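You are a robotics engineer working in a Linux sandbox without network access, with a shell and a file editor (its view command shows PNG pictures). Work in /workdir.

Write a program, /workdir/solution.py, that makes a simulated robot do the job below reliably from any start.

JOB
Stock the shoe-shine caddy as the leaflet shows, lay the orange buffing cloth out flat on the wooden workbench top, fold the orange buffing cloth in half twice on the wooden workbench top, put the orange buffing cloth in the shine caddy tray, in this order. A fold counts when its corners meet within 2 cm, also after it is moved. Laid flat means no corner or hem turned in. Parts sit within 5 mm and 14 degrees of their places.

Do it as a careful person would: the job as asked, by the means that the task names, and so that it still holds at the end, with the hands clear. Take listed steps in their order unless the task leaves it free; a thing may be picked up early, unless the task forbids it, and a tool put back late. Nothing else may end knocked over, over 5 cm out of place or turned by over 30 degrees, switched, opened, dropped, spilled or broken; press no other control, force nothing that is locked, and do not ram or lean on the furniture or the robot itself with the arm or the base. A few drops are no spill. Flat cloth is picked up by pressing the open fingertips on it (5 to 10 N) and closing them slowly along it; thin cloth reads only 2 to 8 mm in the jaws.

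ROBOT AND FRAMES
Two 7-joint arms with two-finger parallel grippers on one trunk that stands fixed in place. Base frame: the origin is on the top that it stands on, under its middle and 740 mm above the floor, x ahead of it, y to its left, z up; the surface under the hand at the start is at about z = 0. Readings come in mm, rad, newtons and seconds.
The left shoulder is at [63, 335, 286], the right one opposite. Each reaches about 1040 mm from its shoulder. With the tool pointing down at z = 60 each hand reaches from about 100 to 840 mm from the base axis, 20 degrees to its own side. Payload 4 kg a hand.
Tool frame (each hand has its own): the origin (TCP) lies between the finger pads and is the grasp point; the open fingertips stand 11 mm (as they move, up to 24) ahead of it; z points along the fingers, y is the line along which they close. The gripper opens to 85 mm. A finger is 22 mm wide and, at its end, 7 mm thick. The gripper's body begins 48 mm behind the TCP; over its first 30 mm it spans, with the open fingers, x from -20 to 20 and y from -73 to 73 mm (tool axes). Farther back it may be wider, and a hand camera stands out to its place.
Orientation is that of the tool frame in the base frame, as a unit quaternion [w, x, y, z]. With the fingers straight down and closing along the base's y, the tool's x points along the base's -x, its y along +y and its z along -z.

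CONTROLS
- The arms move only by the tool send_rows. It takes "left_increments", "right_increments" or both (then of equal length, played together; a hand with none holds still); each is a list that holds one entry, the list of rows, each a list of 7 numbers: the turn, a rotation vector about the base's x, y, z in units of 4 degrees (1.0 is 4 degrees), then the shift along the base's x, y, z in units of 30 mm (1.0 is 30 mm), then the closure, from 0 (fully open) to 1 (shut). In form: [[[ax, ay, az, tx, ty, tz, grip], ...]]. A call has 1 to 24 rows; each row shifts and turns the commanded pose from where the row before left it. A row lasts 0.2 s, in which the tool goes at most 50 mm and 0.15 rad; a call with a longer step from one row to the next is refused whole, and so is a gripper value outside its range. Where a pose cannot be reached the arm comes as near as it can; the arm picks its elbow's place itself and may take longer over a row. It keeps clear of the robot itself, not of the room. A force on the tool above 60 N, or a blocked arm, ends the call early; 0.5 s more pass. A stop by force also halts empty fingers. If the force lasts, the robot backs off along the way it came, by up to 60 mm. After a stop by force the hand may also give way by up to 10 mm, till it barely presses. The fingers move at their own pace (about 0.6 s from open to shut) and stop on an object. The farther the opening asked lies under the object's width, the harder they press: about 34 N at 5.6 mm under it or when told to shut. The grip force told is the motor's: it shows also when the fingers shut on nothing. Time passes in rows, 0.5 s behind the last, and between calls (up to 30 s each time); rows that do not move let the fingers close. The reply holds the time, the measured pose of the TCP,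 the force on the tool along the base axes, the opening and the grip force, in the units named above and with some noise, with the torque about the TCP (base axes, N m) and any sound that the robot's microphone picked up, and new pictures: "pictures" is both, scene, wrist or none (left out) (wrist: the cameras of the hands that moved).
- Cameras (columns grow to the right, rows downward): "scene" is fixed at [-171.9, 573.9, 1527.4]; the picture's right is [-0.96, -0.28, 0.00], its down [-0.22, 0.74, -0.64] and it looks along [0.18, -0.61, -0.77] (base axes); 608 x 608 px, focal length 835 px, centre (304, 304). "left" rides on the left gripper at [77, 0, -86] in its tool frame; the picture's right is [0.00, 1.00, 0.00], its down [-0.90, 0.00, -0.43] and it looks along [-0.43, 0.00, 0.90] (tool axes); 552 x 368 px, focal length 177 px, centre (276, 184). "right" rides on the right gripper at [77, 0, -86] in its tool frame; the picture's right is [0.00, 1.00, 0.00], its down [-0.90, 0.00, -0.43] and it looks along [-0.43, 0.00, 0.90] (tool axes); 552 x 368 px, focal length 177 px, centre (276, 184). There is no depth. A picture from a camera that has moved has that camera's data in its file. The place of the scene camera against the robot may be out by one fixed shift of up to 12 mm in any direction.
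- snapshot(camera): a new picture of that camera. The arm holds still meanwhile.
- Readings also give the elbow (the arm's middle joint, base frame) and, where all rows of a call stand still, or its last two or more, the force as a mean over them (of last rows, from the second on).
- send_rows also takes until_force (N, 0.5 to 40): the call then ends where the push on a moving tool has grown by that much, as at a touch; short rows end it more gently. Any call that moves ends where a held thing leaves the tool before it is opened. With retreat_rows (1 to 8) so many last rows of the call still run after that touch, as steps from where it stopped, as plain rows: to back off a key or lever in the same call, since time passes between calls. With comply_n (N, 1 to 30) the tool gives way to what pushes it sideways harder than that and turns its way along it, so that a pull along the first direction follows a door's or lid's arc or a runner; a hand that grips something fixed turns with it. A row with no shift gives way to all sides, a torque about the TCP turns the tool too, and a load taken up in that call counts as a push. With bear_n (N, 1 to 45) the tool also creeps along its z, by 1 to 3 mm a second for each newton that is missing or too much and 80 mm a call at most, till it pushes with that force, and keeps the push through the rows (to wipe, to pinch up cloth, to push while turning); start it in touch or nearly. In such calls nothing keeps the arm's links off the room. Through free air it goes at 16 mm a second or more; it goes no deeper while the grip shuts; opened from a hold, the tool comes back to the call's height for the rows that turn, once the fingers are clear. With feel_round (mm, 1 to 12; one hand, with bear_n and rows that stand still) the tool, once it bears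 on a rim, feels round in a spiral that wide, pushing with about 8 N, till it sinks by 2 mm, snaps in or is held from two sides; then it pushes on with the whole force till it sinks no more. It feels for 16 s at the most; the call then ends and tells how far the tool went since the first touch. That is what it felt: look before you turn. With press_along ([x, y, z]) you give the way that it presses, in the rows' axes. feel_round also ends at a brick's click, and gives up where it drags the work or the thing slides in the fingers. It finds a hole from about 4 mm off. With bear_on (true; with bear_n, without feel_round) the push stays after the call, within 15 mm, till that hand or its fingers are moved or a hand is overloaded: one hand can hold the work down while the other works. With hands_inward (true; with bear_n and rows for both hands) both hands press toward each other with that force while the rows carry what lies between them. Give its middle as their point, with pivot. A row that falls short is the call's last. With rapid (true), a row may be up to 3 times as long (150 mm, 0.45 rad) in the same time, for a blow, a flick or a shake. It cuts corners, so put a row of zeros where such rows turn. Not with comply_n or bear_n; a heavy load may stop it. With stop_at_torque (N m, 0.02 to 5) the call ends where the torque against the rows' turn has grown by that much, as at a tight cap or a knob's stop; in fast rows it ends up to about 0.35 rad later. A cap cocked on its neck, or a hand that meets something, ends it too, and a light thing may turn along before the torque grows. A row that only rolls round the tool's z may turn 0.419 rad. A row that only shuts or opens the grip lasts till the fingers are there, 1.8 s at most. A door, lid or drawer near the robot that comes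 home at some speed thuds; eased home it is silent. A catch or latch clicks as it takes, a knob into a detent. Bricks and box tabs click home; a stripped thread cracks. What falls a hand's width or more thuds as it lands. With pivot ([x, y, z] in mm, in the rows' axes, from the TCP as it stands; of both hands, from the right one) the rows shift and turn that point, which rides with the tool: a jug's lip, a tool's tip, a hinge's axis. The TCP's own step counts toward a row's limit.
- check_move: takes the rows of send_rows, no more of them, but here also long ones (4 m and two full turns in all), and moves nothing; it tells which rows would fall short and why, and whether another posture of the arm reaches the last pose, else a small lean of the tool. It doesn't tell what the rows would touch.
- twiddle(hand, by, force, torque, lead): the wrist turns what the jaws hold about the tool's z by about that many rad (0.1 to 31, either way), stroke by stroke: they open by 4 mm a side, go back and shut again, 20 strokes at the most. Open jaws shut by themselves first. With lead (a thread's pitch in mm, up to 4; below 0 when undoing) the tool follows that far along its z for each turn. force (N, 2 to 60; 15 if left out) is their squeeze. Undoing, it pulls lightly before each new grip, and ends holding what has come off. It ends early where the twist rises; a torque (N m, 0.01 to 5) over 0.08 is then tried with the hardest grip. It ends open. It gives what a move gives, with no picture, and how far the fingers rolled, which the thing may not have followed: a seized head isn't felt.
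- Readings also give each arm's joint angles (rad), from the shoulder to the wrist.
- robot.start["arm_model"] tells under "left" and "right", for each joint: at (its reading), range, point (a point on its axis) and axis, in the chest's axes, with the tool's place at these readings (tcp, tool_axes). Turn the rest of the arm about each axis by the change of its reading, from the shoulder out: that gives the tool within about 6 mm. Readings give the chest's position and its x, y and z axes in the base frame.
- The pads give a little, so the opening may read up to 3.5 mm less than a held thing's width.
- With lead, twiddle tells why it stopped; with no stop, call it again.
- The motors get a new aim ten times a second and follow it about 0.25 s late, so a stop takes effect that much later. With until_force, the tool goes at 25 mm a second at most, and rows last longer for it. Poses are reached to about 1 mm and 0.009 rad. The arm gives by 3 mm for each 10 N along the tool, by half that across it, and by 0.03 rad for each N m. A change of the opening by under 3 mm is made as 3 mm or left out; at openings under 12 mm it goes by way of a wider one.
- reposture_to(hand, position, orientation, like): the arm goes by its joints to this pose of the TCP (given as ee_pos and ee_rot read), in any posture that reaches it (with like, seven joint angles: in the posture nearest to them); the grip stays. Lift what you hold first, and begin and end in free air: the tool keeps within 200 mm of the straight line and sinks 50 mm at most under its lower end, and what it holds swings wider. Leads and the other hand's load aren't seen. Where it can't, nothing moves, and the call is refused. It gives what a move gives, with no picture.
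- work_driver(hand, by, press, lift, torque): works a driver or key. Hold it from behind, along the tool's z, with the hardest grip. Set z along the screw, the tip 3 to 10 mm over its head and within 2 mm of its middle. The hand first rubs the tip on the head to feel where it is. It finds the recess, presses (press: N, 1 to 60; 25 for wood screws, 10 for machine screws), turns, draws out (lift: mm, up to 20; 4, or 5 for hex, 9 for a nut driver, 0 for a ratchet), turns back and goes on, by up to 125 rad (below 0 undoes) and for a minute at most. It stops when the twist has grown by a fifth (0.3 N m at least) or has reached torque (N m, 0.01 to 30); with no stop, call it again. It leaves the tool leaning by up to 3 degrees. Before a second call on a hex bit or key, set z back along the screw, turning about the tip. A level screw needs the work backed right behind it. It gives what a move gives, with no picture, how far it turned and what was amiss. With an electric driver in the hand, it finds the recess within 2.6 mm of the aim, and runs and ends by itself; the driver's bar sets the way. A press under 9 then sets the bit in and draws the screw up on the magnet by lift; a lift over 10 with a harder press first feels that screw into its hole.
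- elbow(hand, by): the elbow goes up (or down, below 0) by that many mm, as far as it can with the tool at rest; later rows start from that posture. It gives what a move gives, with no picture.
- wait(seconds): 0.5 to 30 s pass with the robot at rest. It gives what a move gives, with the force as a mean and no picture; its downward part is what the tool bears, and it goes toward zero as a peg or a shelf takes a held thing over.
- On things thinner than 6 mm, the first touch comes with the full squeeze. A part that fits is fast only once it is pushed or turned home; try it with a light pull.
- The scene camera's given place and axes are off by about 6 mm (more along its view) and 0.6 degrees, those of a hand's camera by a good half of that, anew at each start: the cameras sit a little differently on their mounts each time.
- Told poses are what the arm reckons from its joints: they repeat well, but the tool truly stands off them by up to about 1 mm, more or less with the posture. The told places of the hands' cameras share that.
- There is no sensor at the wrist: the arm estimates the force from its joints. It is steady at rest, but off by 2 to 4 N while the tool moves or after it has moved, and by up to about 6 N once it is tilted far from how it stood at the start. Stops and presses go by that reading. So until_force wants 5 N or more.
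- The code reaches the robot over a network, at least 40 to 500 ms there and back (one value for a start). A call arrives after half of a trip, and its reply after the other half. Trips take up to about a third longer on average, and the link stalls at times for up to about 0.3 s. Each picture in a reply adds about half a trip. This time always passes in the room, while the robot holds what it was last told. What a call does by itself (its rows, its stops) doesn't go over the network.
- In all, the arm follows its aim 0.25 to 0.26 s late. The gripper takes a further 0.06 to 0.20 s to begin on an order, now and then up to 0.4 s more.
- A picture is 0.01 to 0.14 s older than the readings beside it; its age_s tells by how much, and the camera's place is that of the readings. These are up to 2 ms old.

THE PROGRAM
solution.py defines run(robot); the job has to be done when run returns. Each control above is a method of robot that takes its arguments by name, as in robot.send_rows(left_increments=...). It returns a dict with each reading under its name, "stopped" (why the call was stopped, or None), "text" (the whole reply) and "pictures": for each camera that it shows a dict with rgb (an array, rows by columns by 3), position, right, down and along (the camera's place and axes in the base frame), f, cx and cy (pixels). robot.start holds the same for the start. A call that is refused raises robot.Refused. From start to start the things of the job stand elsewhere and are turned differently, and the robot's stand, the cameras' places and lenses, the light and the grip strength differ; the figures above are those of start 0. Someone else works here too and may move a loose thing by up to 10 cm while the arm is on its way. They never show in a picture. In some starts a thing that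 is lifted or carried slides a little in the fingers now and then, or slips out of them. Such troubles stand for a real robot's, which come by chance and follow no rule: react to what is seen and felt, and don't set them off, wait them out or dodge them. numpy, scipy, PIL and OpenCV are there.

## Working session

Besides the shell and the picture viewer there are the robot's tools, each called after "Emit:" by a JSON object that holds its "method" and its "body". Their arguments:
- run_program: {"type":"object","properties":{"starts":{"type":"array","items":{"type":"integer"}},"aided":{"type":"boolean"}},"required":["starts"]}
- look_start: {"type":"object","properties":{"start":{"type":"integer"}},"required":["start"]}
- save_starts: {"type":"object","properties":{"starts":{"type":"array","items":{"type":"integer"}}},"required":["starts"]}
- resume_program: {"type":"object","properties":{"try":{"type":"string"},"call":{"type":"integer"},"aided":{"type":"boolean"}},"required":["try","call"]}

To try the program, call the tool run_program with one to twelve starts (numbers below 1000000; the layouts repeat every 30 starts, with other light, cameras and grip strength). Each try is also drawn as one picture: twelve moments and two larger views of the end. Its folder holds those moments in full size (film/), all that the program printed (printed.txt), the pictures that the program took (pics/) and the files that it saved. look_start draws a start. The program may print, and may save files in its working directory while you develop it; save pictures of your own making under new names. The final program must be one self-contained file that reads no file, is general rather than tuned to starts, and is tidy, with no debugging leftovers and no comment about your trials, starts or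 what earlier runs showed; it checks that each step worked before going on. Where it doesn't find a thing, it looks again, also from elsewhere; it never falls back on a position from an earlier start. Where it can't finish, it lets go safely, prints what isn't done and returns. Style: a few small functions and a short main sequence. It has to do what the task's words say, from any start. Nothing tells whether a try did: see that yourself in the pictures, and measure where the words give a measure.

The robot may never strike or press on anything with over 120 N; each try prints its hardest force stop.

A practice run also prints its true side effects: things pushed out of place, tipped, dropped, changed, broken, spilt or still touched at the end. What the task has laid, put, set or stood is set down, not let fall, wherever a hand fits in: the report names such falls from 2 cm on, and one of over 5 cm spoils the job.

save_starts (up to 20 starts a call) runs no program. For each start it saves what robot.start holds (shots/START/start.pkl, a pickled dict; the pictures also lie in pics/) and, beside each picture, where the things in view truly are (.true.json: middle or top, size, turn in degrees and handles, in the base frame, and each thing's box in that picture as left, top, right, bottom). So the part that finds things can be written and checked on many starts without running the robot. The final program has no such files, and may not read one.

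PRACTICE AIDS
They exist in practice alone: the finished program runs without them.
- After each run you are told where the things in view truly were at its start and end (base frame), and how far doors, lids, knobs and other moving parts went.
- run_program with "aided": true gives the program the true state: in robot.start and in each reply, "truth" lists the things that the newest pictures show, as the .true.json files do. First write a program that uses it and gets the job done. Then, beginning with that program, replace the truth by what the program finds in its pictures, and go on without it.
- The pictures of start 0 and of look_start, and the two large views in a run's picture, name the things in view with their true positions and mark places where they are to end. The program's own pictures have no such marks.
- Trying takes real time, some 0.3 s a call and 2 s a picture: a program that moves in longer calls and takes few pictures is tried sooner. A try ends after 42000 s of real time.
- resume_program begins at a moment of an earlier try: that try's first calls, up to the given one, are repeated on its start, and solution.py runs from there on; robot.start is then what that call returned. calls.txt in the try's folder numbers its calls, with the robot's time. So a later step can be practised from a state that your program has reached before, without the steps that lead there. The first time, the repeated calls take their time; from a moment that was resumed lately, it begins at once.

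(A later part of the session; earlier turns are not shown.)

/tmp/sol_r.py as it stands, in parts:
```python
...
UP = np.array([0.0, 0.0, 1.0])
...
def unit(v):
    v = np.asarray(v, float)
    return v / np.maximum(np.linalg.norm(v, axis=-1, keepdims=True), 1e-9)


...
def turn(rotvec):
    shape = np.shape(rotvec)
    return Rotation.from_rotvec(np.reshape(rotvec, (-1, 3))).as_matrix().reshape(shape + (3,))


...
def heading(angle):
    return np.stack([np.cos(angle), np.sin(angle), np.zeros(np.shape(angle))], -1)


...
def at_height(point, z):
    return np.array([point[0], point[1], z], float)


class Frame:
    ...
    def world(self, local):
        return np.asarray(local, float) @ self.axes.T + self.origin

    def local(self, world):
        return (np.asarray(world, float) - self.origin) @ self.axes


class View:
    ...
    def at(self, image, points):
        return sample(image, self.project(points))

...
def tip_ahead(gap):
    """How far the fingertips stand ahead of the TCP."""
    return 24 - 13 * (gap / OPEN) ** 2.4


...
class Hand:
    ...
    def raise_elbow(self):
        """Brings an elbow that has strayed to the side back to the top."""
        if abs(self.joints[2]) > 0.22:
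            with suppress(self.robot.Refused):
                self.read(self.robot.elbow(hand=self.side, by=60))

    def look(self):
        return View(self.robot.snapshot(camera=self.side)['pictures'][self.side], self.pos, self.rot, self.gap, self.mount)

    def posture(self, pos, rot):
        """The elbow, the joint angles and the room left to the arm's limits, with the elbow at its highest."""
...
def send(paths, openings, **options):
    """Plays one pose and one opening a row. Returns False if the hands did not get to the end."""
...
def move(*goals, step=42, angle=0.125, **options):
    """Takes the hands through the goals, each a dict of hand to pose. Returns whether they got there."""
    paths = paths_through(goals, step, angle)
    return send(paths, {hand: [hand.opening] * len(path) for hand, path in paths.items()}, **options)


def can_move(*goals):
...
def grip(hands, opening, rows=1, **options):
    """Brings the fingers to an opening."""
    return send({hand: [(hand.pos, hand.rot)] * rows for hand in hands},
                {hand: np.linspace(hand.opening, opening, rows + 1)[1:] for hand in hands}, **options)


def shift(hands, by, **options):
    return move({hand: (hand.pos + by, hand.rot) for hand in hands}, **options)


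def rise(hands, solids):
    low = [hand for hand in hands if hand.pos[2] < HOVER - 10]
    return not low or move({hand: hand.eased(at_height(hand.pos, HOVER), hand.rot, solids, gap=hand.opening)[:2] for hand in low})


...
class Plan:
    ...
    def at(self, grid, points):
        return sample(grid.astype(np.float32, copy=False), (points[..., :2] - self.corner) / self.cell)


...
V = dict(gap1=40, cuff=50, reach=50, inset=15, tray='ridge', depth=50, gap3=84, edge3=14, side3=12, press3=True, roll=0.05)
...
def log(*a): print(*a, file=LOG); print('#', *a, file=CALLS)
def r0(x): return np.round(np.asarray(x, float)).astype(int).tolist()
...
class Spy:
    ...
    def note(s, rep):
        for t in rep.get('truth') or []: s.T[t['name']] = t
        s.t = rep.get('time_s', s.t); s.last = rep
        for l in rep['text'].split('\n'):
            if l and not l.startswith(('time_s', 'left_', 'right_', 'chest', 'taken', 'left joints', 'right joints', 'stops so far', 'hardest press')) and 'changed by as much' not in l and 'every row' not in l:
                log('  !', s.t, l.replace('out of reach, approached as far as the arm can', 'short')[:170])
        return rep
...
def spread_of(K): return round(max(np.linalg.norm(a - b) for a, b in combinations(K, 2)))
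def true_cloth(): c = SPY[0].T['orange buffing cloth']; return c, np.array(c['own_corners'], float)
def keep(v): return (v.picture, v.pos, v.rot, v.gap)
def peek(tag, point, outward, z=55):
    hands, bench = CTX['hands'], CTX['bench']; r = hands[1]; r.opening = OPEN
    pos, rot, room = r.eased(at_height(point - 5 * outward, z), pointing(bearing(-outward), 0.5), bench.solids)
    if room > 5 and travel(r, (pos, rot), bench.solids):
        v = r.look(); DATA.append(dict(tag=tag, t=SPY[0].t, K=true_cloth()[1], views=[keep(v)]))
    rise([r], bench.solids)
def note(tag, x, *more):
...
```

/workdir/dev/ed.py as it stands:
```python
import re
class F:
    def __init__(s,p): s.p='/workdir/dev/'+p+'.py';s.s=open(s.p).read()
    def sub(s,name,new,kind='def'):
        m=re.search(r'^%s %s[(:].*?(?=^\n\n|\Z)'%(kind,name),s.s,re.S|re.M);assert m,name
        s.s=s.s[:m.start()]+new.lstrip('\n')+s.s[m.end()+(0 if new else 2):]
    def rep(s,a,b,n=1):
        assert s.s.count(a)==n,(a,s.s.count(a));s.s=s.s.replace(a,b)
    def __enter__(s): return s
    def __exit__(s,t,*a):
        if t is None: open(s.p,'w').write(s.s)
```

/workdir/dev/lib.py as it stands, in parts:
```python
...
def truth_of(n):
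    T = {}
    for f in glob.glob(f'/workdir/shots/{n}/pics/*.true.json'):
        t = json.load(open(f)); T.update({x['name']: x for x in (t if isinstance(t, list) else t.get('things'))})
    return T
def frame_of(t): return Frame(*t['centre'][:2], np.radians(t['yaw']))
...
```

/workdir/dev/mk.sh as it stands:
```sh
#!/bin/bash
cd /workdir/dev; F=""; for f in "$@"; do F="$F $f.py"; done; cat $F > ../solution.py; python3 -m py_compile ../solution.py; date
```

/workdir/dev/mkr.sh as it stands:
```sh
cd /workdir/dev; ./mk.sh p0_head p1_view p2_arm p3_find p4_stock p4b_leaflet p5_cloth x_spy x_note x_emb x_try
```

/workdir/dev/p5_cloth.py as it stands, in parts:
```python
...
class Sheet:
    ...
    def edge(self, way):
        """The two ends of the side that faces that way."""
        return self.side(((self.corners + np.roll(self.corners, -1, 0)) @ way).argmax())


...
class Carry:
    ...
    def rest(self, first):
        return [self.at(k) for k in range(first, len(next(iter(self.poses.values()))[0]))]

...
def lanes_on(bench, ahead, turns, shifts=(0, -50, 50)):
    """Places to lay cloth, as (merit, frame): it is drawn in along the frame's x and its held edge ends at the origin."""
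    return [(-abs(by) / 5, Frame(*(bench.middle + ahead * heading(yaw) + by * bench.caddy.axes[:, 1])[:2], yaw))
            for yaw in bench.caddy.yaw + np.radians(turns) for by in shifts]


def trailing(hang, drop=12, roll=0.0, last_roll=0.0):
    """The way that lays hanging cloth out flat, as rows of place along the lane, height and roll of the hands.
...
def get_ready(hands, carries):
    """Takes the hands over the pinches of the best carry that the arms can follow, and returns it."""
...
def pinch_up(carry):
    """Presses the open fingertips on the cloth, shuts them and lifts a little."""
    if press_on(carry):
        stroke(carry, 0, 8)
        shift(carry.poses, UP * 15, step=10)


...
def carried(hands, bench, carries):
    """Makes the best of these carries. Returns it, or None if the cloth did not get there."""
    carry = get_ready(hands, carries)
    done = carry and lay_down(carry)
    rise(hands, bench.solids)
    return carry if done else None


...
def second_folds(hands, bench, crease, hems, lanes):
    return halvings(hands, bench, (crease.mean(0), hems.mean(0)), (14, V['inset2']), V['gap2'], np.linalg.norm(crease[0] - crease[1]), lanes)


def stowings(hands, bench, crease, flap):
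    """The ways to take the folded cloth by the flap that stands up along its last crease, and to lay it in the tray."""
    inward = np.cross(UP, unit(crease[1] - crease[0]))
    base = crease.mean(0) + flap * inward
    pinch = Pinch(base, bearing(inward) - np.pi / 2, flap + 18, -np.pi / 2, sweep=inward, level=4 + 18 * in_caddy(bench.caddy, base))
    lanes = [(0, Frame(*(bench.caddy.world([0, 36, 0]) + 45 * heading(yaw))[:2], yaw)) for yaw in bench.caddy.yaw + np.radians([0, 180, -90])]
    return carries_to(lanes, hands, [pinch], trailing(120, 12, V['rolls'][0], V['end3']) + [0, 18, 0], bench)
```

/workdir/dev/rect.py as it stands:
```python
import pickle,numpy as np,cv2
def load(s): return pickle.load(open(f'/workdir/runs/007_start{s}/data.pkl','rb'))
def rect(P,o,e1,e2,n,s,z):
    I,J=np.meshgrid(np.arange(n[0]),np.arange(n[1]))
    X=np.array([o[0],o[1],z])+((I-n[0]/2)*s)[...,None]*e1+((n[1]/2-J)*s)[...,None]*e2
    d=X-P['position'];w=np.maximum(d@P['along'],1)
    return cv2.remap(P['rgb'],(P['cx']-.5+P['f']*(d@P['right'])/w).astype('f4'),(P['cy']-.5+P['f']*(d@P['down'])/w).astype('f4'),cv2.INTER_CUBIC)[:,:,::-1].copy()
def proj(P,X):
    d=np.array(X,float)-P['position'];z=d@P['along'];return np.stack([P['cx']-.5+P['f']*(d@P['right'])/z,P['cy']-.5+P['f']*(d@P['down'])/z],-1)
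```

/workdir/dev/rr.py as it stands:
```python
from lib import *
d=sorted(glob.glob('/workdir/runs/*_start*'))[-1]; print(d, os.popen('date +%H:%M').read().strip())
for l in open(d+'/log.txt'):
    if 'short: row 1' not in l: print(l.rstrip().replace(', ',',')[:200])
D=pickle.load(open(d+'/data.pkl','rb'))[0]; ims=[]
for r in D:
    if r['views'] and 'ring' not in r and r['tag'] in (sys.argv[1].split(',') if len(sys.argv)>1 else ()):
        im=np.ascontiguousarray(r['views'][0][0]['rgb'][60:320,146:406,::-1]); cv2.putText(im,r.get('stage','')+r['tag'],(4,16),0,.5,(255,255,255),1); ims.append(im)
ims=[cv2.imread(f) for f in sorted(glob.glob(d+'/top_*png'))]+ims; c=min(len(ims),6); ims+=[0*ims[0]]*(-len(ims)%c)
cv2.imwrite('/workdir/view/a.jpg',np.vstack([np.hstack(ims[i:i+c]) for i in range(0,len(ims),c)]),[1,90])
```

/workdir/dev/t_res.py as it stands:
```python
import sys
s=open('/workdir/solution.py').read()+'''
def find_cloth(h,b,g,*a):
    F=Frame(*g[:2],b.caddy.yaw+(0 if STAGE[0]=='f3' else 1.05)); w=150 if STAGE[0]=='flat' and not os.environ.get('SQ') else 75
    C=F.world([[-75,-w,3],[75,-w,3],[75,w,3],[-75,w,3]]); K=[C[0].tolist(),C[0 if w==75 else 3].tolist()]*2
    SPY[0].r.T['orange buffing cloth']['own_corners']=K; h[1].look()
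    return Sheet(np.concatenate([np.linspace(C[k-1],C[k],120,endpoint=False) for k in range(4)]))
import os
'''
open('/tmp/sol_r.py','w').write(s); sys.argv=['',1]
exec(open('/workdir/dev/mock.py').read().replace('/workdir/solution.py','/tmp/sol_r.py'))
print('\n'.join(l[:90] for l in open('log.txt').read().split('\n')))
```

```bash
cd /workdir/dev && cp /tmp/t.py t_why.py && python3 t_why.py | sed 's/, /,/g'
```

```text
[[-3.05433,3.05433],[-2.19911,2.19911],[-3.05433,3.05433],[0.03491,2.53073],[-3.05433,3.05433],[-2.04204,2.04204],[-3.05433,3.05433]]
0
right 90 0.2 lim [109,103,104,113,131] q5 [-0.0,-0.0,-0.0,-0.0,-0.0] q6 [1.3,1.4,1.3,1.3,1.2] q7 [-2.3,-2.1,-2.0,-1.9,-1.9,-1.9] clear 4 15
right 90 0.0 lim [84,112,113,123,141] q5 [-0.1,-0.0,-0.0,-0.0,-0.0] q6 [1.2,1.3,1.3,1.2,1.1] q7 [-2.0,-2.0,-1.9,-1.9,-1.9,-1.9] clear 4 15
right 90 -0.2 lim [59,119,120,130,148] q5 [-0.1,-0.1,-0.1,-0.0,-0.0] q6 [1.2,1.2,1.2,1.2,1.1] q7 [-1.6,-1.8,-1.8,-1.8,-1.8,-1.8] clear 4 15
right -90 0.2 lim [59,119,120,130,148] q5 [-0.1,-0.1,-0.1,-0.0,-0.0] q6 [1.2,1.2,1.2,1.2,1.1] q7 [1.5,1.3,1.3,1.3,1.3,1.3] clear 4 15
right -90 0.0 lim [84,112,113,123,141] q5 [-0.1,-0.0,-0.0,-0.0,-0.0] q6 [1.2,1.3,1.3,1.2,1.1] q7 [1.1,1.2,1.2,1.2,1.2,1.3] clear 4 15
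right -90 -0.2 lim [109,103,104,113,131] q5 [-0.0,-0.0,-0.0,-0.0,-0.0] q6 [1.3,1.4,1.3,1.3,1.2] q7 [0.9,1.0,1.1,1.2,1.2,1.2] clear 4 15
180
right 90 0.2 lim [-85,-156,-187,-180,-181] q5 [-0.0,-0.3,-0.7,-0.6,-0.4] q6 [-0.9,-1.7,-1.6,-1.4,-1.3] q7 [-1.4,1.2,0.7,-0.2,-0.5,-0.4] clear -48 4
right 90 0.0 lim [-53,-104,-121,-116,-117] q5 [-0.5,2.3,2.3,-0.7,-0.5] q6 [-0.8,1.0,1.1,-0.9,-0.8] q7 [-0.9,1.3,-2.2,-2.9,0.1,0.1] clear 4 14
right 90 -0.2 lim [-4,-44,-55,-53,-54] q5 [1.8,1.6,1.6,1.4,1.5] q6 [0.8,0.9,0.8,0.7,0.6] q7 [-0.6,-1.2,-1.5,-1.9,-1.8,-1.7] clear 4 14
right -90 0.2 lim [-4,-44,-55,-53,-54] q5 [1.8,1.6,1.6,1.4,1.5] q6 [0.8,0.9,0.8,0.7,0.6] q7 [2.5,1.9,1.7,1.2,1.3,1.4] clear 4 14
right -90 0.0 lim [-53,-104,-121,-116,-117] q5 [-0.5,2.3,2.3,-0.7,-0.5] q6 [-0.8,1.0,1.1,-0.9,-0.8] q7 [2.2,-1.8,1.0,0.3,-3.0,-3.1] clear 1 4
right -90 -0.2 lim [-85,-156,-187,-180,-181] q5 [-0.0,-0.3,-0.7,-0.6,-0.4] q6 [-0.9,-1.7,-1.6,-1.4,-1.3] q7 [1.8,-1.9,-2.4,2.9,2.6,2.7] clear -48 4
-90
right 90 0.2 lim [43,36,45,52,50] q5 [-1.1,-0.8,-0.7,-0.5,-0.3] q6 [0.9,1.0,0.9,0.8,0.7] q7 [-3.0,-2.3,-2.2,-2.0,-2.2,-2.4] clear 1 19
right 90 0.0 lim [-18,-25,-15,-5,-8] q5 [-1.6,-1.2,-1.1,-0.9,-0.8] q6 [0.8,0.9,0.8,0.7,0.6] q7 [-3.0,-1.8,-1.7,-1.6,-1.7,-1.8] clear 3 12
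right 90 -0.2 lim [-77,-89,-75,-62,-66] q5 [0.8,-1.9,-1.7,-1.7,-2.0] q6 [-0.9,0.9,0.8,0.7,0.6] q7 [-2.9,2.0,-1.0,-0.7,-0.7,-0.5] clear 3 12
right -90 0.2 lim [-77,-89,-75,-62,-66] q5 [0.8,-1.9,-1.7,-1.7,-2.0] q6 [-0.9,0.9,0.8,0.7,0.6] q7 [0.2,-1.2,2.2,2.5,2.4,2.7] clear 3 12
right -90 0.0 lim [-18,-25,-15,-5,-8] q5 [-1.6,-1.2,-1.1,-0.9,-0.8] q6 [0.8,0.9,0.8,0.7,0.6] q7 [0.2,1.3,1.4,1.6,1.4,1.3] clear 3 12
right -90 -0.2 lim [43,36,45,52,50] q5 [-1.1,-0.8,-0.7,-0.5,-0.3] q6 [0.9,1.0,0.9,0.8,0.7] q7 [0.1,0.9,1.0,1.1,0.9,0.8] clear 1 19
f1 180
left 0 0.2 lim [-4,59,136,8,110] q5 [1.1,1.5,1.8,1.0,0.1] q6 [0.6,0.7,0.7,0.6,0.6] q7 [-2.1,-3.1,2.7,2.1,3.0,-2.3] clear 40 3
left 0 0.0 lim [72,171,138,146,141] q5 [1.8,-0.6,-0.5,-0.4,0.0] q6 [0.4,-0.5,-0.7,-0.4,0.3] q7 [-1.9,2.6,-1.4,-1.7,-1.8,-2.1] clear 40 3
left 0 -0.2 lim [173,162,104,112,158] q5 [-0.0,-0.0,-0.0,-0.0,-0.0] q6 [-0.2,-0.4,-0.7,-0.3,0.1] q7 [-1.9,-1.8,-1.9,-2.0,-2.0,-2.0] clear 40 3
left -180 0.2 lim [173,162,104,112,164] q5 [-0.0,-0.0,-0.0,-0.0,-0.0] q6 [-0.2,-0.4,-0.7,-0.3,0.1] q7 [1.2,1.3,1.3,1.2,1.1,1.1] clear 40 3
left -180 0.0 lim [178,171,138,146,176] q5 [1.8,-0.6,-0.5,-0.4,0.0] q6 [0.4,-0.5,-0.7,-0.4,0.3] q7 [1.2,-0.6,1.7,1.4,1.4,1.0] clear 40 3
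left -180 -0.2 lim [184,182,186,185,186] q5 [1.1,1.5,1.8,1.0,0.1] q6 [0.6,0.7,0.7,0.6,0.6] q7 [1.0,0.1,-0.5,-1.0,-0.1,0.8] clear 40 3
right -180 0.2 lim [129,115,110,142,186] q5 [0.8,0.7,0.6,0.4,0.1] q6 [1.2,1.3,1.3,1.1,0.8] q7 [-0.4,-0.8,-0.8,-0.9,-0.8,-0.5] clear 40 4
right -180 0.0 lim [98,84,78,106,137] q5 [0.6,0.5,0.5,0.3,0.0] q6 [1.4,1.5,1.5,1.3,1.1] q7 [-0.3,-0.6,-0.6,-0.7,-0.6,-0.4] clear 40 4
right 0 0.0 lim [72,81,78,75,47] q5 [0.6,0.5,0.5,0.3,0.0] q6 [1.4,1.5,1.5,1.3,1.1] q7 [2.9,2.6,2.5,2.5,2.5,2.7] clear 40 4
f1 90
left -90 0.2 lim [13,-27,-46,-34,9] q5 [0.3,0.3,0.3,0.1,0.0] q6 [2.0,2.2,2.3,2.2,1.8] q7 [2.5,2.4,2.4,2.4,2.4,2.3] clear -3 6
left 90 0.2 lim [70,48,29,39,87] q5 [0.5,0.4,0.4,0.3,0.1] q6 [1.6,1.7,1.8,1.6,1.2] q7 [-0.8,-0.9,-0.9,-0.9,-0.9,-0.9] clear -3 6
left 90 0.0 lim [43,16,-31,1,48] q5 [0.4,0.3,0.4,0.2,0.0] q6 [1.8,1.9,2.2,1.9,1.4] q7 [-0.7,-0.8,-0.8,-0.7,-0.8,-0.8] clear -8 6
left 90 -0.2 lim [13,-27,-46,-34,9] q5 [0.3,0.3,0.3,0.1,0.0] q6 [2.0,2.2,2.3,2.2,1.8] q7 [-0.6,-0.7,-0.7,-0.7,-0.8,-0.9] clear -3 6
right 90 0.2 lim [72,55,46,84,140] q5 [0.0,0.0,0.0,0.0,0.0] q6 [1.6,1.7,1.7,1.5,1.1] q7 [-1.6,-1.5,-1.5,-1.5,-1.5,-1.6] clear -3 6
right 90 0.0 lim [72,54,45,84,142] q5 [0.0,0.0,0.0,0.0,0.0] q6 [1.6,1.7,1.7,1.5,1.1] q7 [-1.5,-1.5,-1.5,-1.5,-1.5,-1.5] clear -8 6
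right -90 0.2 lim [70,53,44,82,138] q5 [-0.0,-0.0,-0.0,-0.0,-0.0] q6 [1.6,1.7,1.7,1.5,1.1] q7 [1.6,1.6,1.6,1.5,1.6,1.6] clear -3 6
right -90 0.0 lim [72,54,45,84,142] q5 [0.0,0.0,0.0,0.0,0.0] q6 [1.6,1.7,1.7,1.5,1.1] q7 [1.6,1.6,1.6,1.6,1.6,1.6] clear -8 6
right -90 -0.2 lim [72,55,46,84,140] q5 [0.0,0.0,0.0,0.0,0.0] q6 [1.6,1.7,1.7,1.5,1.1] q7 [1.6,1.6,1.6,1.7,1.6,1.6] clear -3 6
```

```bash
cd /workdir/dev && python3 - <<'EOF'
from ed import F
with F('p5_cloth') as f:
    f.rep('''    unwinds = abs(np.diff(hand.posture(pos, rot)[1][..., 6])).max(1) > np.pi
    merit = np.where((room > 5) & ~unwinds, merit + np.minimum(room, 25) - 20 * (leaning.mean(1) + leaning[:, -1]), -np.inf)
''', '''    swivel, twist = abs(np.diff(hand.posture(pos, rot)[1][..., [4, 6]], axis=1)).T
    merit = merit + np.minimum(room, 25) - 20 * (leaning.mean(1) + leaning[:, -1]) - 6 * firm * swivel.sum(0)
    merit = np.where((room > 5) & (twist.max(0) < np.pi), merit, -np.inf)
''')
    f.rep("if abs(swung) < 2.2 else []", "if abs(swung) < (1.2 if laying[0, 2] else 2.2) else []")
    f.rep("+ 45 * heading(yaw)", "+ 35 * heading(yaw)"); f.rep("end3=0.6", "end3=0.5")
EOF
cat > x_try.py <<'EOF'
def rec(name, hs, lane, tag='laid'):
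    v = CTX['hands'][1].look(); c = np.mean([h.pos + 24 * h.rot[:, 2] for h in hs], 0); K = true_cloth()[1]; L = (K - c * [1, 1, 0]) @ lane.axes
    DATA.append(dict(tag=tag, stage=name, K=K, views=[keep(v)])); log(name, 'z', round(c[2]), r0(L), 'xy', spread_of(K[:, :2]), [h.gap for h in hs])
def trial(spy, hands, bench):
    sheet = find_cloth(hands, bench, bench.middle, 330)
    K = true_cloth()[1]; x = -unit(at_height(K.mean(0) - sheet.middle, 0)); STAGE[0] = 'f2'
    lane = carried(hands, bench, second_folds(hands, bench, sheet.edge(x), sheet.edge(-x), lanes_on(bench, 45, range(0, 360, 30), (0, -60)))).lane
    sheet = find_cloth(hands, bench, lane.world([-45, 0, 0]), 310); note('f2', sheet, lane); STAGE[0] = 'f3'
    carry = get_ready(hands, stowings(hands, bench, sheet.edge(lane.axes[:, 0]), 33)); L = carry.lane; hs = list(carry.poses); h = hs[0]
    pinch_up(carry); rec('pinched', hs, lane); move(*carry.rest(2)[:4], step=28); h.raise_elbow()
    R0 = turn(-0.85 * L.axes[:, 1]) @ carry.at(5)[h][1]
    def pose(u, z, roll):
        rot = turn(roll * L.axes[:, 1]) @ R0; return {h: (L.world([u, 0, z]) - 24 * rot[:, 2], rot)}
    base = lambda r: trailing(120, 12, r, 0.5) + [0, 18, 0]
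    for name, path in [('rim85', base(.85)), ('rim50', base(.5)), ('in85', [(-170, 165, .85), (-105, 160, .85), (-85, 122, .85), (-50, 72, .85), (-20, 46, .7), (0, 30, .5)]), ('rim110', base(1.1))]:
        start = pose(*path[0])
        if not can_move(start, *[pose(*p) for p in path[1:]]): log(name, 'cannot'); continue
        move(start, step=28); move(*[start] * 6)
        if name == 'rim85': rec('hang', hs, L)
        move(*[pose(*p) for p in path[1:]], step=16); rec(name, hs, L)
        if name != 'rim110': move(pose(-60, 100, .5), pose(-100, 185, .5), pose(-190, 185, .5), step=28)
    grip(hs, 30, 3); shift(hs, -h.rot[:, 2] * 45, step=12); rise(hands, bench.solids)
    sheet = find_cloth(hands, bench, bench.caddy.world([0, 36, 0]), 310); note('f3', sheet, L)
EOF
./mkr.sh && cd .. && python3 dev/t_res.py 2>&1 | tail -12
```

```text
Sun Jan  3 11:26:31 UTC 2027
calls 40 cpu 3
  carry t6 lr lane [-373, 291] -180 m 91 gaps [3.0, 3.0]
1 f2 t13 share 0.24 sides [150, 150, 150, 150] blunt [0, 0, 0, 0] rag 0 | open 0.23 top 70
pinched z 21 [[-64, 123, 3], [-64, 123, 3], [-64, 123, 3], [-64, 123, 3]] xy 0 [3.0]
hang z 152 [[-125, 152, 3], [-125, 152, 3], [-125, 152, 3], [-125, 152, 3]] xy 0 [3.0]
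rim85 z 30 [[-335, 152, 3], [-335, 152, 3], [-335, 152, 3], [-335, 152, 3]] xy 0 [3.0]
rim50 z 30 [[-335, 152, 3], [-335, 152, 3], [-335, 152, 3], [-335, 152, 3]] xy 0 [3.0]
in85 z 30 [[-335, 152, 3], [-335, 152, 3], [-335, 152, 3], [-335, 152, 3]] xy 0 [3.0]
rim110 z 30 [[-335, 152, 3], [-335, 152, 3], [-335, 152, 3], [-335, 152, 3]] xy 0 [3.0]
2 f3 t40 share 0.24 sides [150, 150, 150, 150] blunt [0, 0, 0, 0] rag 0 | open 0.23 top 70
```

Emit:
{"method": "resume_program", "body": {"try": "045_start9", "call": 321, "aided": true}}

```text
start 9: the program ran to its end; ended at 870 s after 62 calls; force stops 0; side effects: none; picture: runs/051_start9/film.png
truly, at the start (base frame, mm): black polish tin middle [36.0, -776.0, 21.0], turned 72.0 degrees; tan polish tin middle [112.0, -725.0, 24.0], turned 175.0 degrees; leather cream bottle middle [215.0, -791.0, 36.0], turned -152.0 degrees; polish dauber middle [221.0, -690.0, 55.0], turned -12.0 degrees; orange buffing cloth middle [212.0, -175.0, 21.0], its own corners [[167.0, -143.0, 1.0], [114.0, -197.0, 26.0], [273.0, -159.0, 8.0], [276.0, -106.0, 2.0]], 23% lying open; wooden workbench top top [340.0, -340.0, 0.0], turned -90.0 degrees; shine caddy tray top [181.0, -535.0, 18.0], turned -90.0 degrees; blue work t-shirt middle [482.0, 143.0, 44.0], its own corners (two of the hem, then the upper outer ends) [[388.0, 135.0, 4.0], [492.0, 161.0, 2.0], [401.0, 14.0, 12.0], [413.0, 202.0, 1.0]], the middle of its top edge [592.0, 111.0, 4.0], 12% lying open; shining board middle [145.0, -590.0, 6.0], turned -90.0 degrees; wooden shine caddy middle [145.0, -535.0, 28.0], turned -90.0 degrees; caddy leaflet middle [494.0, -399.0, 133.0], turned -85.0 degrees
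truly, at the end (base frame, mm): black polish tin middle [34.0, -461.0, 30.0], turned 173.0 degrees; tan polish tin middle [34.0, -524.0, 30.0], turned 157.0 degrees; leather cream bottle middle [34.0, -580.0, 54.0], turned -170.0 degrees; polish dauber middle [34.0, -622.0, 61.0], turned -69.0 degrees; orange buffing cloth middle [177.0, -514.0, 29.0], its own corners [[260.0, -456.0, 21.0], [188.0, -431.0, 22.0], [206.0, -431.0, 30.0], [217.0, -433.0, 25.0]], 24% lying open; wooden workbench top top [340.0, -340.0, 0.0], turned -90.0 degrees; shine caddy tray top [181.0, -535.0, 18.0], turned -90.0 degrees; wooden shine caddy middle [145.0, -535.0, 28.0], turned -90.0 degrees; shining board middle [145.0, -590.0, 6.0], turned -90.0 degrees
```

```bash
cd /workdir && python3 dev/rr.py hang,laid; python3 dev/a42.py 051 f2 hang,laid
```

```text
/workdir/runs/051_start9 11:35
  carry t773 lr lane [-373,291] -180 m 93 gaps [5.1,4.8]
1 f2 t799 share 0.24 sides [157,131,158,152] blunt [5,3,4,3] rag 6 | open 0.25 top 28 [[-115,85,12],[-108,82,1],[-119,80,2],[-121,74,2]] spread 16
pinched z 14 [[-112,78,11],[-104,75,1],[-115,72,1],[-117,66,2]] xy 16 [6.5]
hang z 152 [[-8,52,32],[-17,18,7],[-20,25,3],[-45,18,12]] xy 50 [3.6]
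rim85 z 31 [[-116,78,19],[-139,12,29],[-139,28,31],[-139,39,24]] xy 70 [3.6]
rim50 z 31 [[-116,75,20],[-138,6,27],[-138,24,31],[-138,36,30]] xy 72 [3.6]
in85 z 31 [[-116,73,19],[-137,7,32],[-137,26,35],[-137,32,36]] xy 69 [3.6]
rim110 z 31 [[-113,79,20],[-139,8,22],[-139,26,30],[-137,36,25]] xy 76 [3.6]
2 f3 t870 share 0.21 sides [150,143,154,141] blunt [20,17,5,40] rag 32 | open 0.24 top 52 [[-114,79,21],[-139,7,22],[-139,25,30],[-137,36,25]] spread 76Traceback (most recent call last):
  File "/workdir/dev/a42.py", line 12, in <module>
    prev=[x for x in D[:i] if 'ring' in x][-1]
         ~~~~~~~~~~~~~~~~~~~~~~~~~~~~~~~~~^^^^
IndexError: list index out of range
```

View /workdir/view/a.jpg

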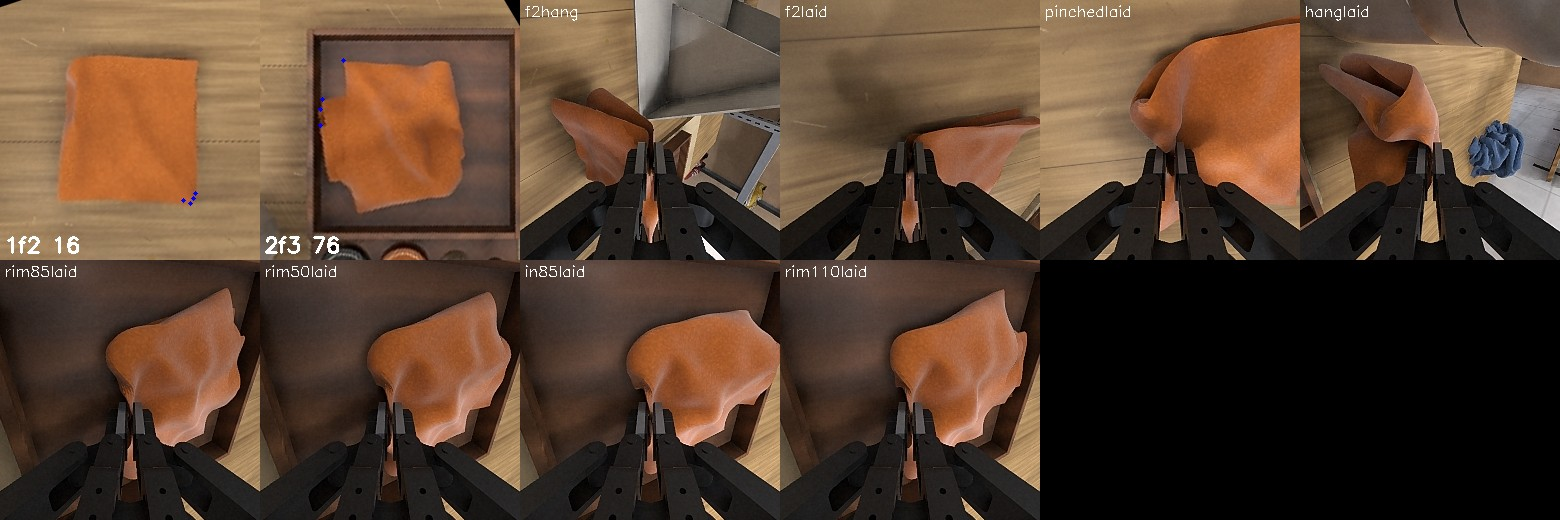

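```bash
cd /workdir; cd dev && python3 - <<'EOF'
from ed import F
with F('p5_cloth') as f:
    f.rep("trailing((length - gap) / 2 + 6, 12, roll, V['end'])", "trailing((length - gap) / 2 + 6, V['drop'], roll, V['end'])"); f.rep("end=0.3,", "end=0.3, drop=12,")
with F('x_try') as f:
    f.rep("    K = true_cloth()[1]; x =", "    V.update(end=-0.25, drop=8); note('f1', sheet, bench.caddy); K = true_cloth()[1]; x =")
    a = f.s.index("    carry = get_ready"); b = f.s.index("    R0 =")
    f.s = f.s[:a] + '''    X, Y = lane.axes[:, 0], lane.axes[:, 1]; h = hands[1]; hs = [h]; mid = lane.local(sheet.middle)[1]; log('outline', r0(lane.local(sheet.corners)[:, :2]))
    sg = np.sign(lane.local(true_cloth()[1].mean(0))[1]); peek('hang', lane.world([0, 85 * sg, 0]), sg * Y)
    carry = get_ready(hands, stowings(hands, bench, lane.world([[33, mid - 75, 0], [33, mid + 75, 0]]), 33)); L = carry.lane
    rot = turn(0.7 * Y) @ carry.at(1)[h][1]; out = rot[:, 1] * np.sign(rot[:, 1] @ X); h.opening = 46
    def pad(u, z, gap): return {h: (lane.world([u, mid, z]) - out * gap / 2 - tip_ahead(gap) * rot[:, 2], rot)}
    log('sleeve', move(pad(75, 80, 46), pad(55, 16, 46)), move(pad(48, 7, 46), pad(2, 7, 46), step=6)); rec('in', hs, lane)
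    gaps = np.linspace(46, 0, 9)[1:]; send({h: [pad(2, 7, max(g, 5))[h] for g in gaps]}, {h: gaps}); shift(hs, UP * 15, step=10)
    rec('pinched', hs, lane); move(*carry.rest(2)[:4], step=28); h.raise_elbow()
''' + f.s[b:]
    f.rep("('rim50', base(.5)), ", ""); f.rep("('rim110', base(1.1))", "('rim60', base(.6))"); f.rep("'rim110'", "'rim60'")
EOF
./mkr.sh && cd .. && python3 dev/t_res.py 2>&1 | tail -12
```

```text
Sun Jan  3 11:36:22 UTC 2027
  carry t6 lr lane [-373, 291] -180 m 89 gaps [3.0, 3.0]
2 f2 t13 share 0.24 sides [150, 150, 150, 150] blunt [0, 0, 0, 0] rag 0 | open 0.23 top 70
outline [[-73, 102], [-147, -28], [-17, -102], [57, 28]]
sleeve True True
in z 20 [[-55, 102, 3], [-55, 102, 3], [-55, 102, 3], [-55, 102, 3]] xy 0 [np.float64(46.0
pinched z 24 [[-73, 102, 3], [-73, 102, 3], [-73, 102, 3], [-73, 102, 3]] xy 0 [3.0]
hang z 152 [[-125, 152, 3], [-125, 152, 3], [-125, 152, 3], [-125, 152, 3]] xy 0 [3.0]
rim85 z 30 [[-335, 152, 3], [-335, 152, 3], [-335, 152, 3], [-335, 152, 3]] xy 0 [3.0]
in85 z 30 [[-335, 152, 3], [-335, 152, 3], [-335, 152, 3], [-335, 152, 3]] xy 0 [3.0]
rim60 z 30 [[-335, 152, 3], [-335, 152, 3], [-335, 152, 3], [-335, 152, 3]] xy 0 [3.0]
3 f3 t39 share 0.24 sides [150, 150, 150, 150] blunt [0, 0, 0, 0] rag 0 | open 0.23 top 70
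```

Emit:
{"method": "resume_program", "body": {"try": "045_start9", "call": 321, "aided": true}}

```text
start 9: the program ran to its end; ended at 878 s after 62 calls; force stops 0; side effects: none; picture: runs/052_start9/film.png
truly, at the start (base frame, mm): black polish tin middle [36.0, -776.0, 21.0], turned 72.0 degrees; tan polish tin middle [112.0, -725.0, 24.0], turned 175.0 degrees; leather cream bottle middle [215.0, -791.0, 36.0], turned -152.0 degrees; polish dauber middle [221.0, -690.0, 55.0], turned -12.0 degrees; orange buffing cloth middle [212.0, -175.0, 21.0], its own corners [[167.0, -143.0, 1.0], [114.0, -197.0, 26.0], [273.0, -159.0, 8.0], [276.0, -106.0, 2.0]], 23% lying open; wooden workbench top top [340.0, -340.0, 0.0], turned -90.0 degrees; shine caddy tray top [181.0, -535.0, 18.0], turned -90.0 degrees; blue work t-shirt middle [482.0, 143.0, 44.0], its own corners (two of the hem, then the upper outer ends) [[388.0, 135.0, 4.0], [492.0, 161.0, 2.0], [401.0, 14.0, 12.0], [413.0, 202.0, 1.0]], the middle of its top edge [592.0, 111.0, 4.0], 12% lying open; shining board middle [145.0, -590.0, 6.0], turned -90.0 degrees; wooden shine caddy middle [145.0, -535.0, 28.0], turned -90.0 degrees; caddy leaflet middle [494.0, -399.0, 133.0], turned -85.0 degrees
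truly, at the end (base frame, mm): black polish tin middle [34.0, -461.0, 30.0], turned 173.0 degrees; tan polish tin middle [34.0, -524.0, 30.0], turned 157.0 degrees; leather cream bottle middle [34.0, -580.0, 54.0], turned -170.0 degrees; polish dauber middle [34.0, -622.0, 61.0], turned -69.0 degrees; orange buffing cloth middle [193.0, -459.0, 31.0], its own corners [[283.0, -449.0, 25.0], [282.0, -453.0, 19.0], [218.0, -323.0, 1.0], [201.0, -361.0, 1.0]], 32% lying open; wooden workbench top top [340.0, -340.0, 0.0], turned -90.0 degrees; shine caddy tray top [181.0, -535.0, 18.0], turned -90.0 degrees; wooden shine caddy middle [145.0, -535.0, 28.0], turned -90.0 degrees; shining board middle [145.0, -590.0, 6.0], turned -90.0 degrees
```

```bash
cd /workdir && python3 dev/rr.py hang,laid; python3 dev/a42.py 052 f2 hang,laid
```

```text
/workdir/runs/052_start9 11:44
1 f1 t748 share 0.49 sides [156,295,157,292] blunt [2,2,5,3] rag 3 | open 0.51 top 17 [[-235,165,6],[-488,312,9],[-486,321,1],[-228,174,1]] spread [12,12]
  carry t771 lr lane [-373,291] -180 m 89 gaps [5.1,3.6]
  ! 791.5 left hand short: row 6 (row 6: the arm would meet the other arm; short by 16.0 mm and 0.0 rad)
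2 f2 t798 share 0.24 sides [145,159,140,153] blunt [4,3,4,10] rag 7 | open 0.25 top 25 [[-129,74,6],[-82,70,1],[-127,65,1],[-129,61,1]] spread 48
outline [[17,81],[-128,73],[-118,-86],[21,-71]]
sleeve True True
in z 19 [[-119,76,5],[-72,72,1],[-116,68,1],[-119,63,1]] xy 48 [46.4]
pinched z 23 [[-131,76,7],[-92,71,1],[-137,67,1],[-139,62,1]] xy 48 [2.1]
hang z 152 [[-86,39,33],[-76,64,56],[-55,133,1],[-52,62,1]] xy 99 [1.5]
rim85 z 30 [[-130,75,45],[-117,94,19],[-238,33,1],[-203,15,1]] xy 136 [1.5]
in85 z 30 [[-126,87,39],[-120,93,19],[-243,38,1],[-206,20,1]] xy 135 [1.5]
rim60 z 30 [[-121,102,25],[-117,101,19],[-247,37,1],[-209,20,1]] xy 145 [1.5]
3 f3 t878 share 0.22 sides [177,145,205,115] blunt [3,10,66,7] rag 36 | open 0.32 top 67 [[-121,102,25],[-117,101,19],[-247,37,1],[-209,20,1]] spread 146
== 9 771 gaps [5.1, 3.6] [4.8, 3.6] sides [156, 295, 157, 292] None 70 None 18 None
  pre  -148,68,1 -147,79,6 149,73,1 146,82,9 | tips 0,60,13 0,-60,14 | id [3 0 2 1]
  hang -10,67,-116 -34,78,-107 -10,75,-121 3,77,-120
  laid -114,66,2 -114,77,12 -112,73,1 -68,73,1
  f2   -128,61,1 -128,74,6 -126,65,1 -81,70,1
```

View /workdir/view/a.jpg

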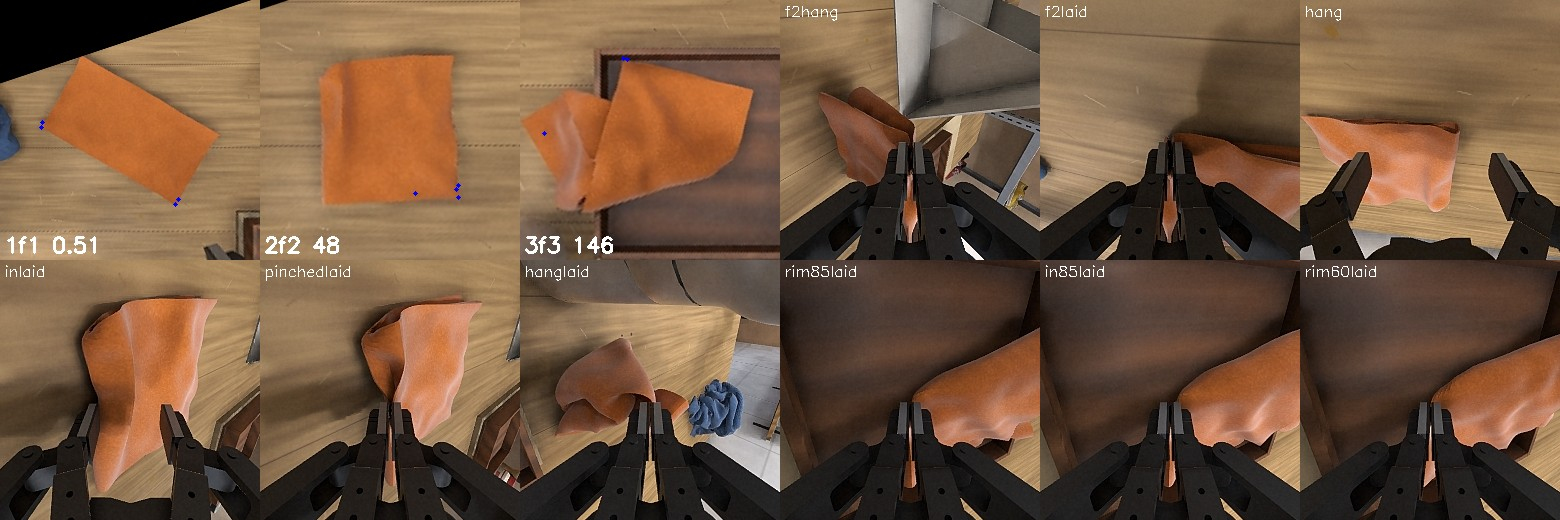

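```bash
cd /workdir; cd dev && python3 - <<'EOF'
from lib import *
D=pickle.load(open('/workdir/runs/052_start9/data.pkl','rb'))[0]
r=[r for r in D if r['tag']=='hang' and 'stage' not in r][0]
a=cv2.resize(r['views'][0][0]['rgb'][140:290,120:320,::-1],None,fx=3.04,fy=608/150,interpolation=cv2.INTER_CUBIC)
ims=[a]+[cv2.imread(glob.glob(f'/workdir/shots/{n}/pics/*scene.png')[0]) for n in (9,2)]
cv2.imwrite('/workdir/view/a.jpg',np.hstack(ims),[1,90])
for n in range(30):
    try: T=truth_of(n); c=frame_of(T['wooden shine caddy']); w=T['wooden workbench top']; print(n,r0(c.local(w['top'])[:2]),w['size'],r0(c.local([0,0,0])[:2]),end=' | ')
    except Exception as e: pass
EOF
```

```text
0 [-195, 195] [1450.0, 790.0] [-535, -145] | 1 [-195, 195] [1450.0, 790.0] [-535, -145] | 2 [-194, 194] [1450.0, 790.0] [-684, 105] | 3 [-195, 195] [1450.0, 790.0] [-535, -145] | 4 [-195, 195] [1450.0, 790.0] [-535, -145] | 5 [-195, 195] [1450.0, 790.0] [-535, -145] | 6 [-195, 195] [1450.0, 790.0] [-685, 105] | 8 [-195, 195] [1450.0, 790.0] [-535, -145] | 9 [-195, 195] [1450.0, 790.0] [-535, -145] | 11 [-195, 195] [1450.0, 790.0] [-535, -145] | 12 [-195, 195] [1450.0, 790.0] [-685, 105] | 13 [-195, 195] [1450.0, 790.0] [-535, -145] | 14 [-195, 195] [1450.0, 790.0] [-535, -145] | 15 [-195, 195] [1450.0, 790.0] [-535, -145] | 16 [-195, 195] [1450.0, 790.0] [-535, -145] | 17 [-195, 195] [1450.0, 790.0] [-535, -145] | 18 [-195, 195] [1450.0, 790.0] [-535, -145] | 19 [-195, 195] [1450.0, 790.0] [-535, -145] | 20 [-195, 195] [1450.0, 790.0] [-535, -145] | 21 [-195, 195] [1450.0, 790.0] [-535, -145] | 22 [-194, 194] [1450.0, 790.0] [-684, 105] | 23 [-195, 195] [1450.0, 790.0] [-535, -145] | 24 [-195, 195] [1450.0, 790.0] [-685, 105] | 25 [-195, 195] [1450.0, 790.0] [-535, -145] | 26 [-195, 195] [1450.0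, 790.0] [-535, -145] | 27 [-195, 195] [1450.0, 790.0] [-535, -145] | 28 [-195, 195] [1450.0, 790.0] [-535, -145] | 29 [-194, 194] [1450.0, 790.0] [-684, 105] | 
```

View /workdir/view/a.jpg

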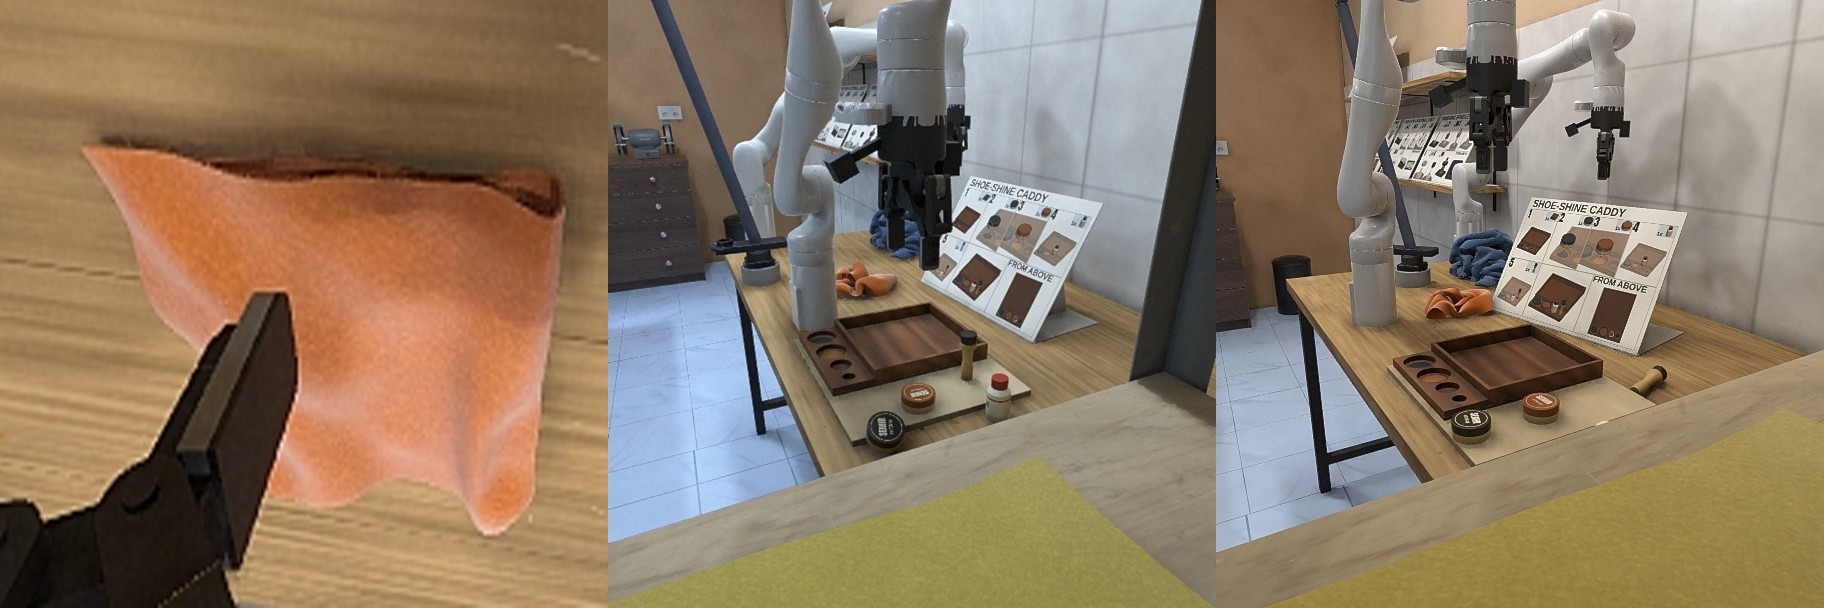

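```bash
cd /workdir && for r in 045 046 047 048; do python3 dev/a42.py $r f3 carry,hang,laid; done; cd dev; python3 - <<'EOF'
from lib import *
ims=[]
for run in ('046','047','048'):
    d=f'/workdir/runs/{run}_start9'; D=pickle.load(open(d+'/data.pkl','rb'))[0]; row=[]
    for r in D:
        if r.get('stage')=='f3' and r['views']: row.append(np.ascontiguousarray(r['views'][0][0]['rgb'][80:340,146:406,::-1]))
    row.append(cv2.imread(sorted(glob.glob(d+'/top_*f3.png'))[0])); ims.append(np.hstack(row[:4]))
cv2.imwrite('/workdir/view/a.jpg',np.vstack(ims),[1,90])
EOF
```

```text
== 0 1386 gaps [9.2] [8.8] sides [152, 159, 147, 156] crease
  pre  -58,-142,1 -60,-144,2 -69,-121,4 -62,-138,7 | tips 0,0,17 | id [1 2 0 3]
  carr -60,-132,1 -62,-134,2 -70,-111,3 -64,-128,8
  hang -105,85,-167 -111,84,-166 30,69,-142 -34,23,-124
  laid -221,2,1 -221,-4,2 -123,70,21 -133,7,34
  f3   -220,2,1 -220,-4,2 -122,70,21 -133,7,33
== 2 1088 gaps [10.1] [9.7] sides [150, 174, 141, 176] crease
  pre  -121,-125,1 -96,-129,1 -74,-118,1 -105,-113,1 | tips 0,0,17 | id [0 1 2 3]
  carr -114,-125,1 -88,-128,1 -66,-115,1 -97,-110,1
  hang -74,-124,-168 13,-45,-113 44,-43,-142 -51,-98,-168
  laid -247,-11,4 -123,-76,19 -146,-41,20 -217,20,1
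  f3   -246,-9,3 -123,-76,19 -145,-41,21 -217,21,1
== 4 1259 gaps [4.4] [4.0] sides [161, 149, 172, 152] crease
  pre  -138,-10,1 -150,23,4 -150,28,10 -150,21,14 | tips 0,0,16 | id [1 2 3 0]
  carr -127,-14,1 -144,17,3 -143,22,10 -142,12,11
  hang -44,15,-111 -39,-45,-108 -55,-52,-92 -38,-66,-72
  laid -120,6,19 -145,-13,19 -127,-52,19 -111,-77,26
  f3   -120,6,19 -144,-13,19 -128,-52,19 -109,-75,23
== 5 1152 gaps [6.9] [6.9] sides [147, 173, 149, 170] corner
  pre  11,-25,1 44,-23,1 13,-30,3 37,-15,5 | tips 0,0,17 | id [0 2 1 3]
  carr 18,-8,24 21,-31,29 20,-11,24 20,-11,58
  hang 19,1,7 34,-18,10 23,-1,7 23,-1,41
  laid 19,0,39 35,-18,42 23,-1,39 23,-1,72
  f3   17,1,37 31,-20,37 17,-9,34 34,-2,60
== 8 1491 gaps [2.4] [2.4] sides [157, 156, 159, 161] crease
  pre  -62,93,1 -63,118,5 -89,126,6 -92,132,7 | tips 0,0,17 | id [3 0 2 1]
  carr -57,85,1 -60,110,2 -68,115,4 -88,121,11
  hang 59,45,-108 52,45,-140 -11,48,-91 -11,-3,-144
  laid -88,37,19 -116,42,21 -100,65,19 -148,-22,27
  f3   -88,37,19 -116,42,22 -100,65,19 -148,-22,26
== 9 832 gaps [2.9] [2.9] sides [157, 142, 163, 149] crease
  pre  -132,-16,1 -142,6,1 -149,7,2 -149,5,13 | tips 0,0,16 | id [0 3 2 1]
  carr -123,-21,1 -134,0,1 -134,-3,3 -135,-4,10
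  hang 14,-3,-147 -10,-25,-154 -44,-50,-88 -45,-66,-72
  laid -129,-23,19 -148,-14,19 -109,-52,21 -80,-76,19
  f3   -129,-23,19 -149,-15,21 -110,-52,19 -85,-74,19
== 11 830 gaps [7.6] [7.2] sides [145, 159, 149, 155] corner
  pre  39,-30,1 40,-9,1 35,-15,1 28,-24,23 | tips 0,0,17 | id [0 2 3 1]
  carr 30,-21,53 30,-20,27 17,-8,44 -1,-3,48
  hang 35,-5,35 35,0,10 18,2,27 1,-2,31
  laid 29,2,72 34,3,46 13,7,60 -4,3,62
  f3   46,12,36 38,-15,21 24,15,37 29,-7,60
== 9 854 gaps [6.1] [6.1] sides [156, 144, 159, 139] None
  pre  35,-25,1 43,-22,4 45,-23,19 25,-11,23 | tips 0,0,15 | id [2 1 0 3]
  carr 35,-25,17 35,-8,39 9,-9,56 4,-4,55
  hang 44,-3,1 36,9,23 13,-4,41 7,-2,40
  laid 32,14,39 32,12,60 6,2,75 0,4,73
  f3   37,7,19 51,6,29 51,5,47 37,1,41
== 9 850 gaps [6.8] [6.8] sides [159, 152, 157, 153] None
  pre  -7,-40,1 -11,-31,1 -23,-46,10 -12,-29,19 | tips 0,0,15 | id [1 2 0 3]
  carr -14,-27,34 -16,-24,27 -19,-32,55 -10,-11,60
  hang 32,2,17 30,-3,11 41,-1,38 18,1,45
  laid 33,2,48 30,-3,43 42,0,70 18,2,77
  f3   37,12,27 30,12,25 56,10,33 35,13,50
== 9 845 gaps [6.5] [6.5] sides [168, 153, 161, 142] None
  pre  16,6,1 17,-3,2 23,-9,3 16,-8,12 | tips 0,0,14 | id [3 0 1 2]
  carr -3,3,16 10,-4,21 19,-11,29 12,-9,51
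  hang -3,0,2 10,1,7 22,2,14 15,0,37
  laid -3,0,33 10,1,39 22,2,46 17,2,68
  f3   -5,21,19 12,18,39 26,10,40 19,-9,54
```

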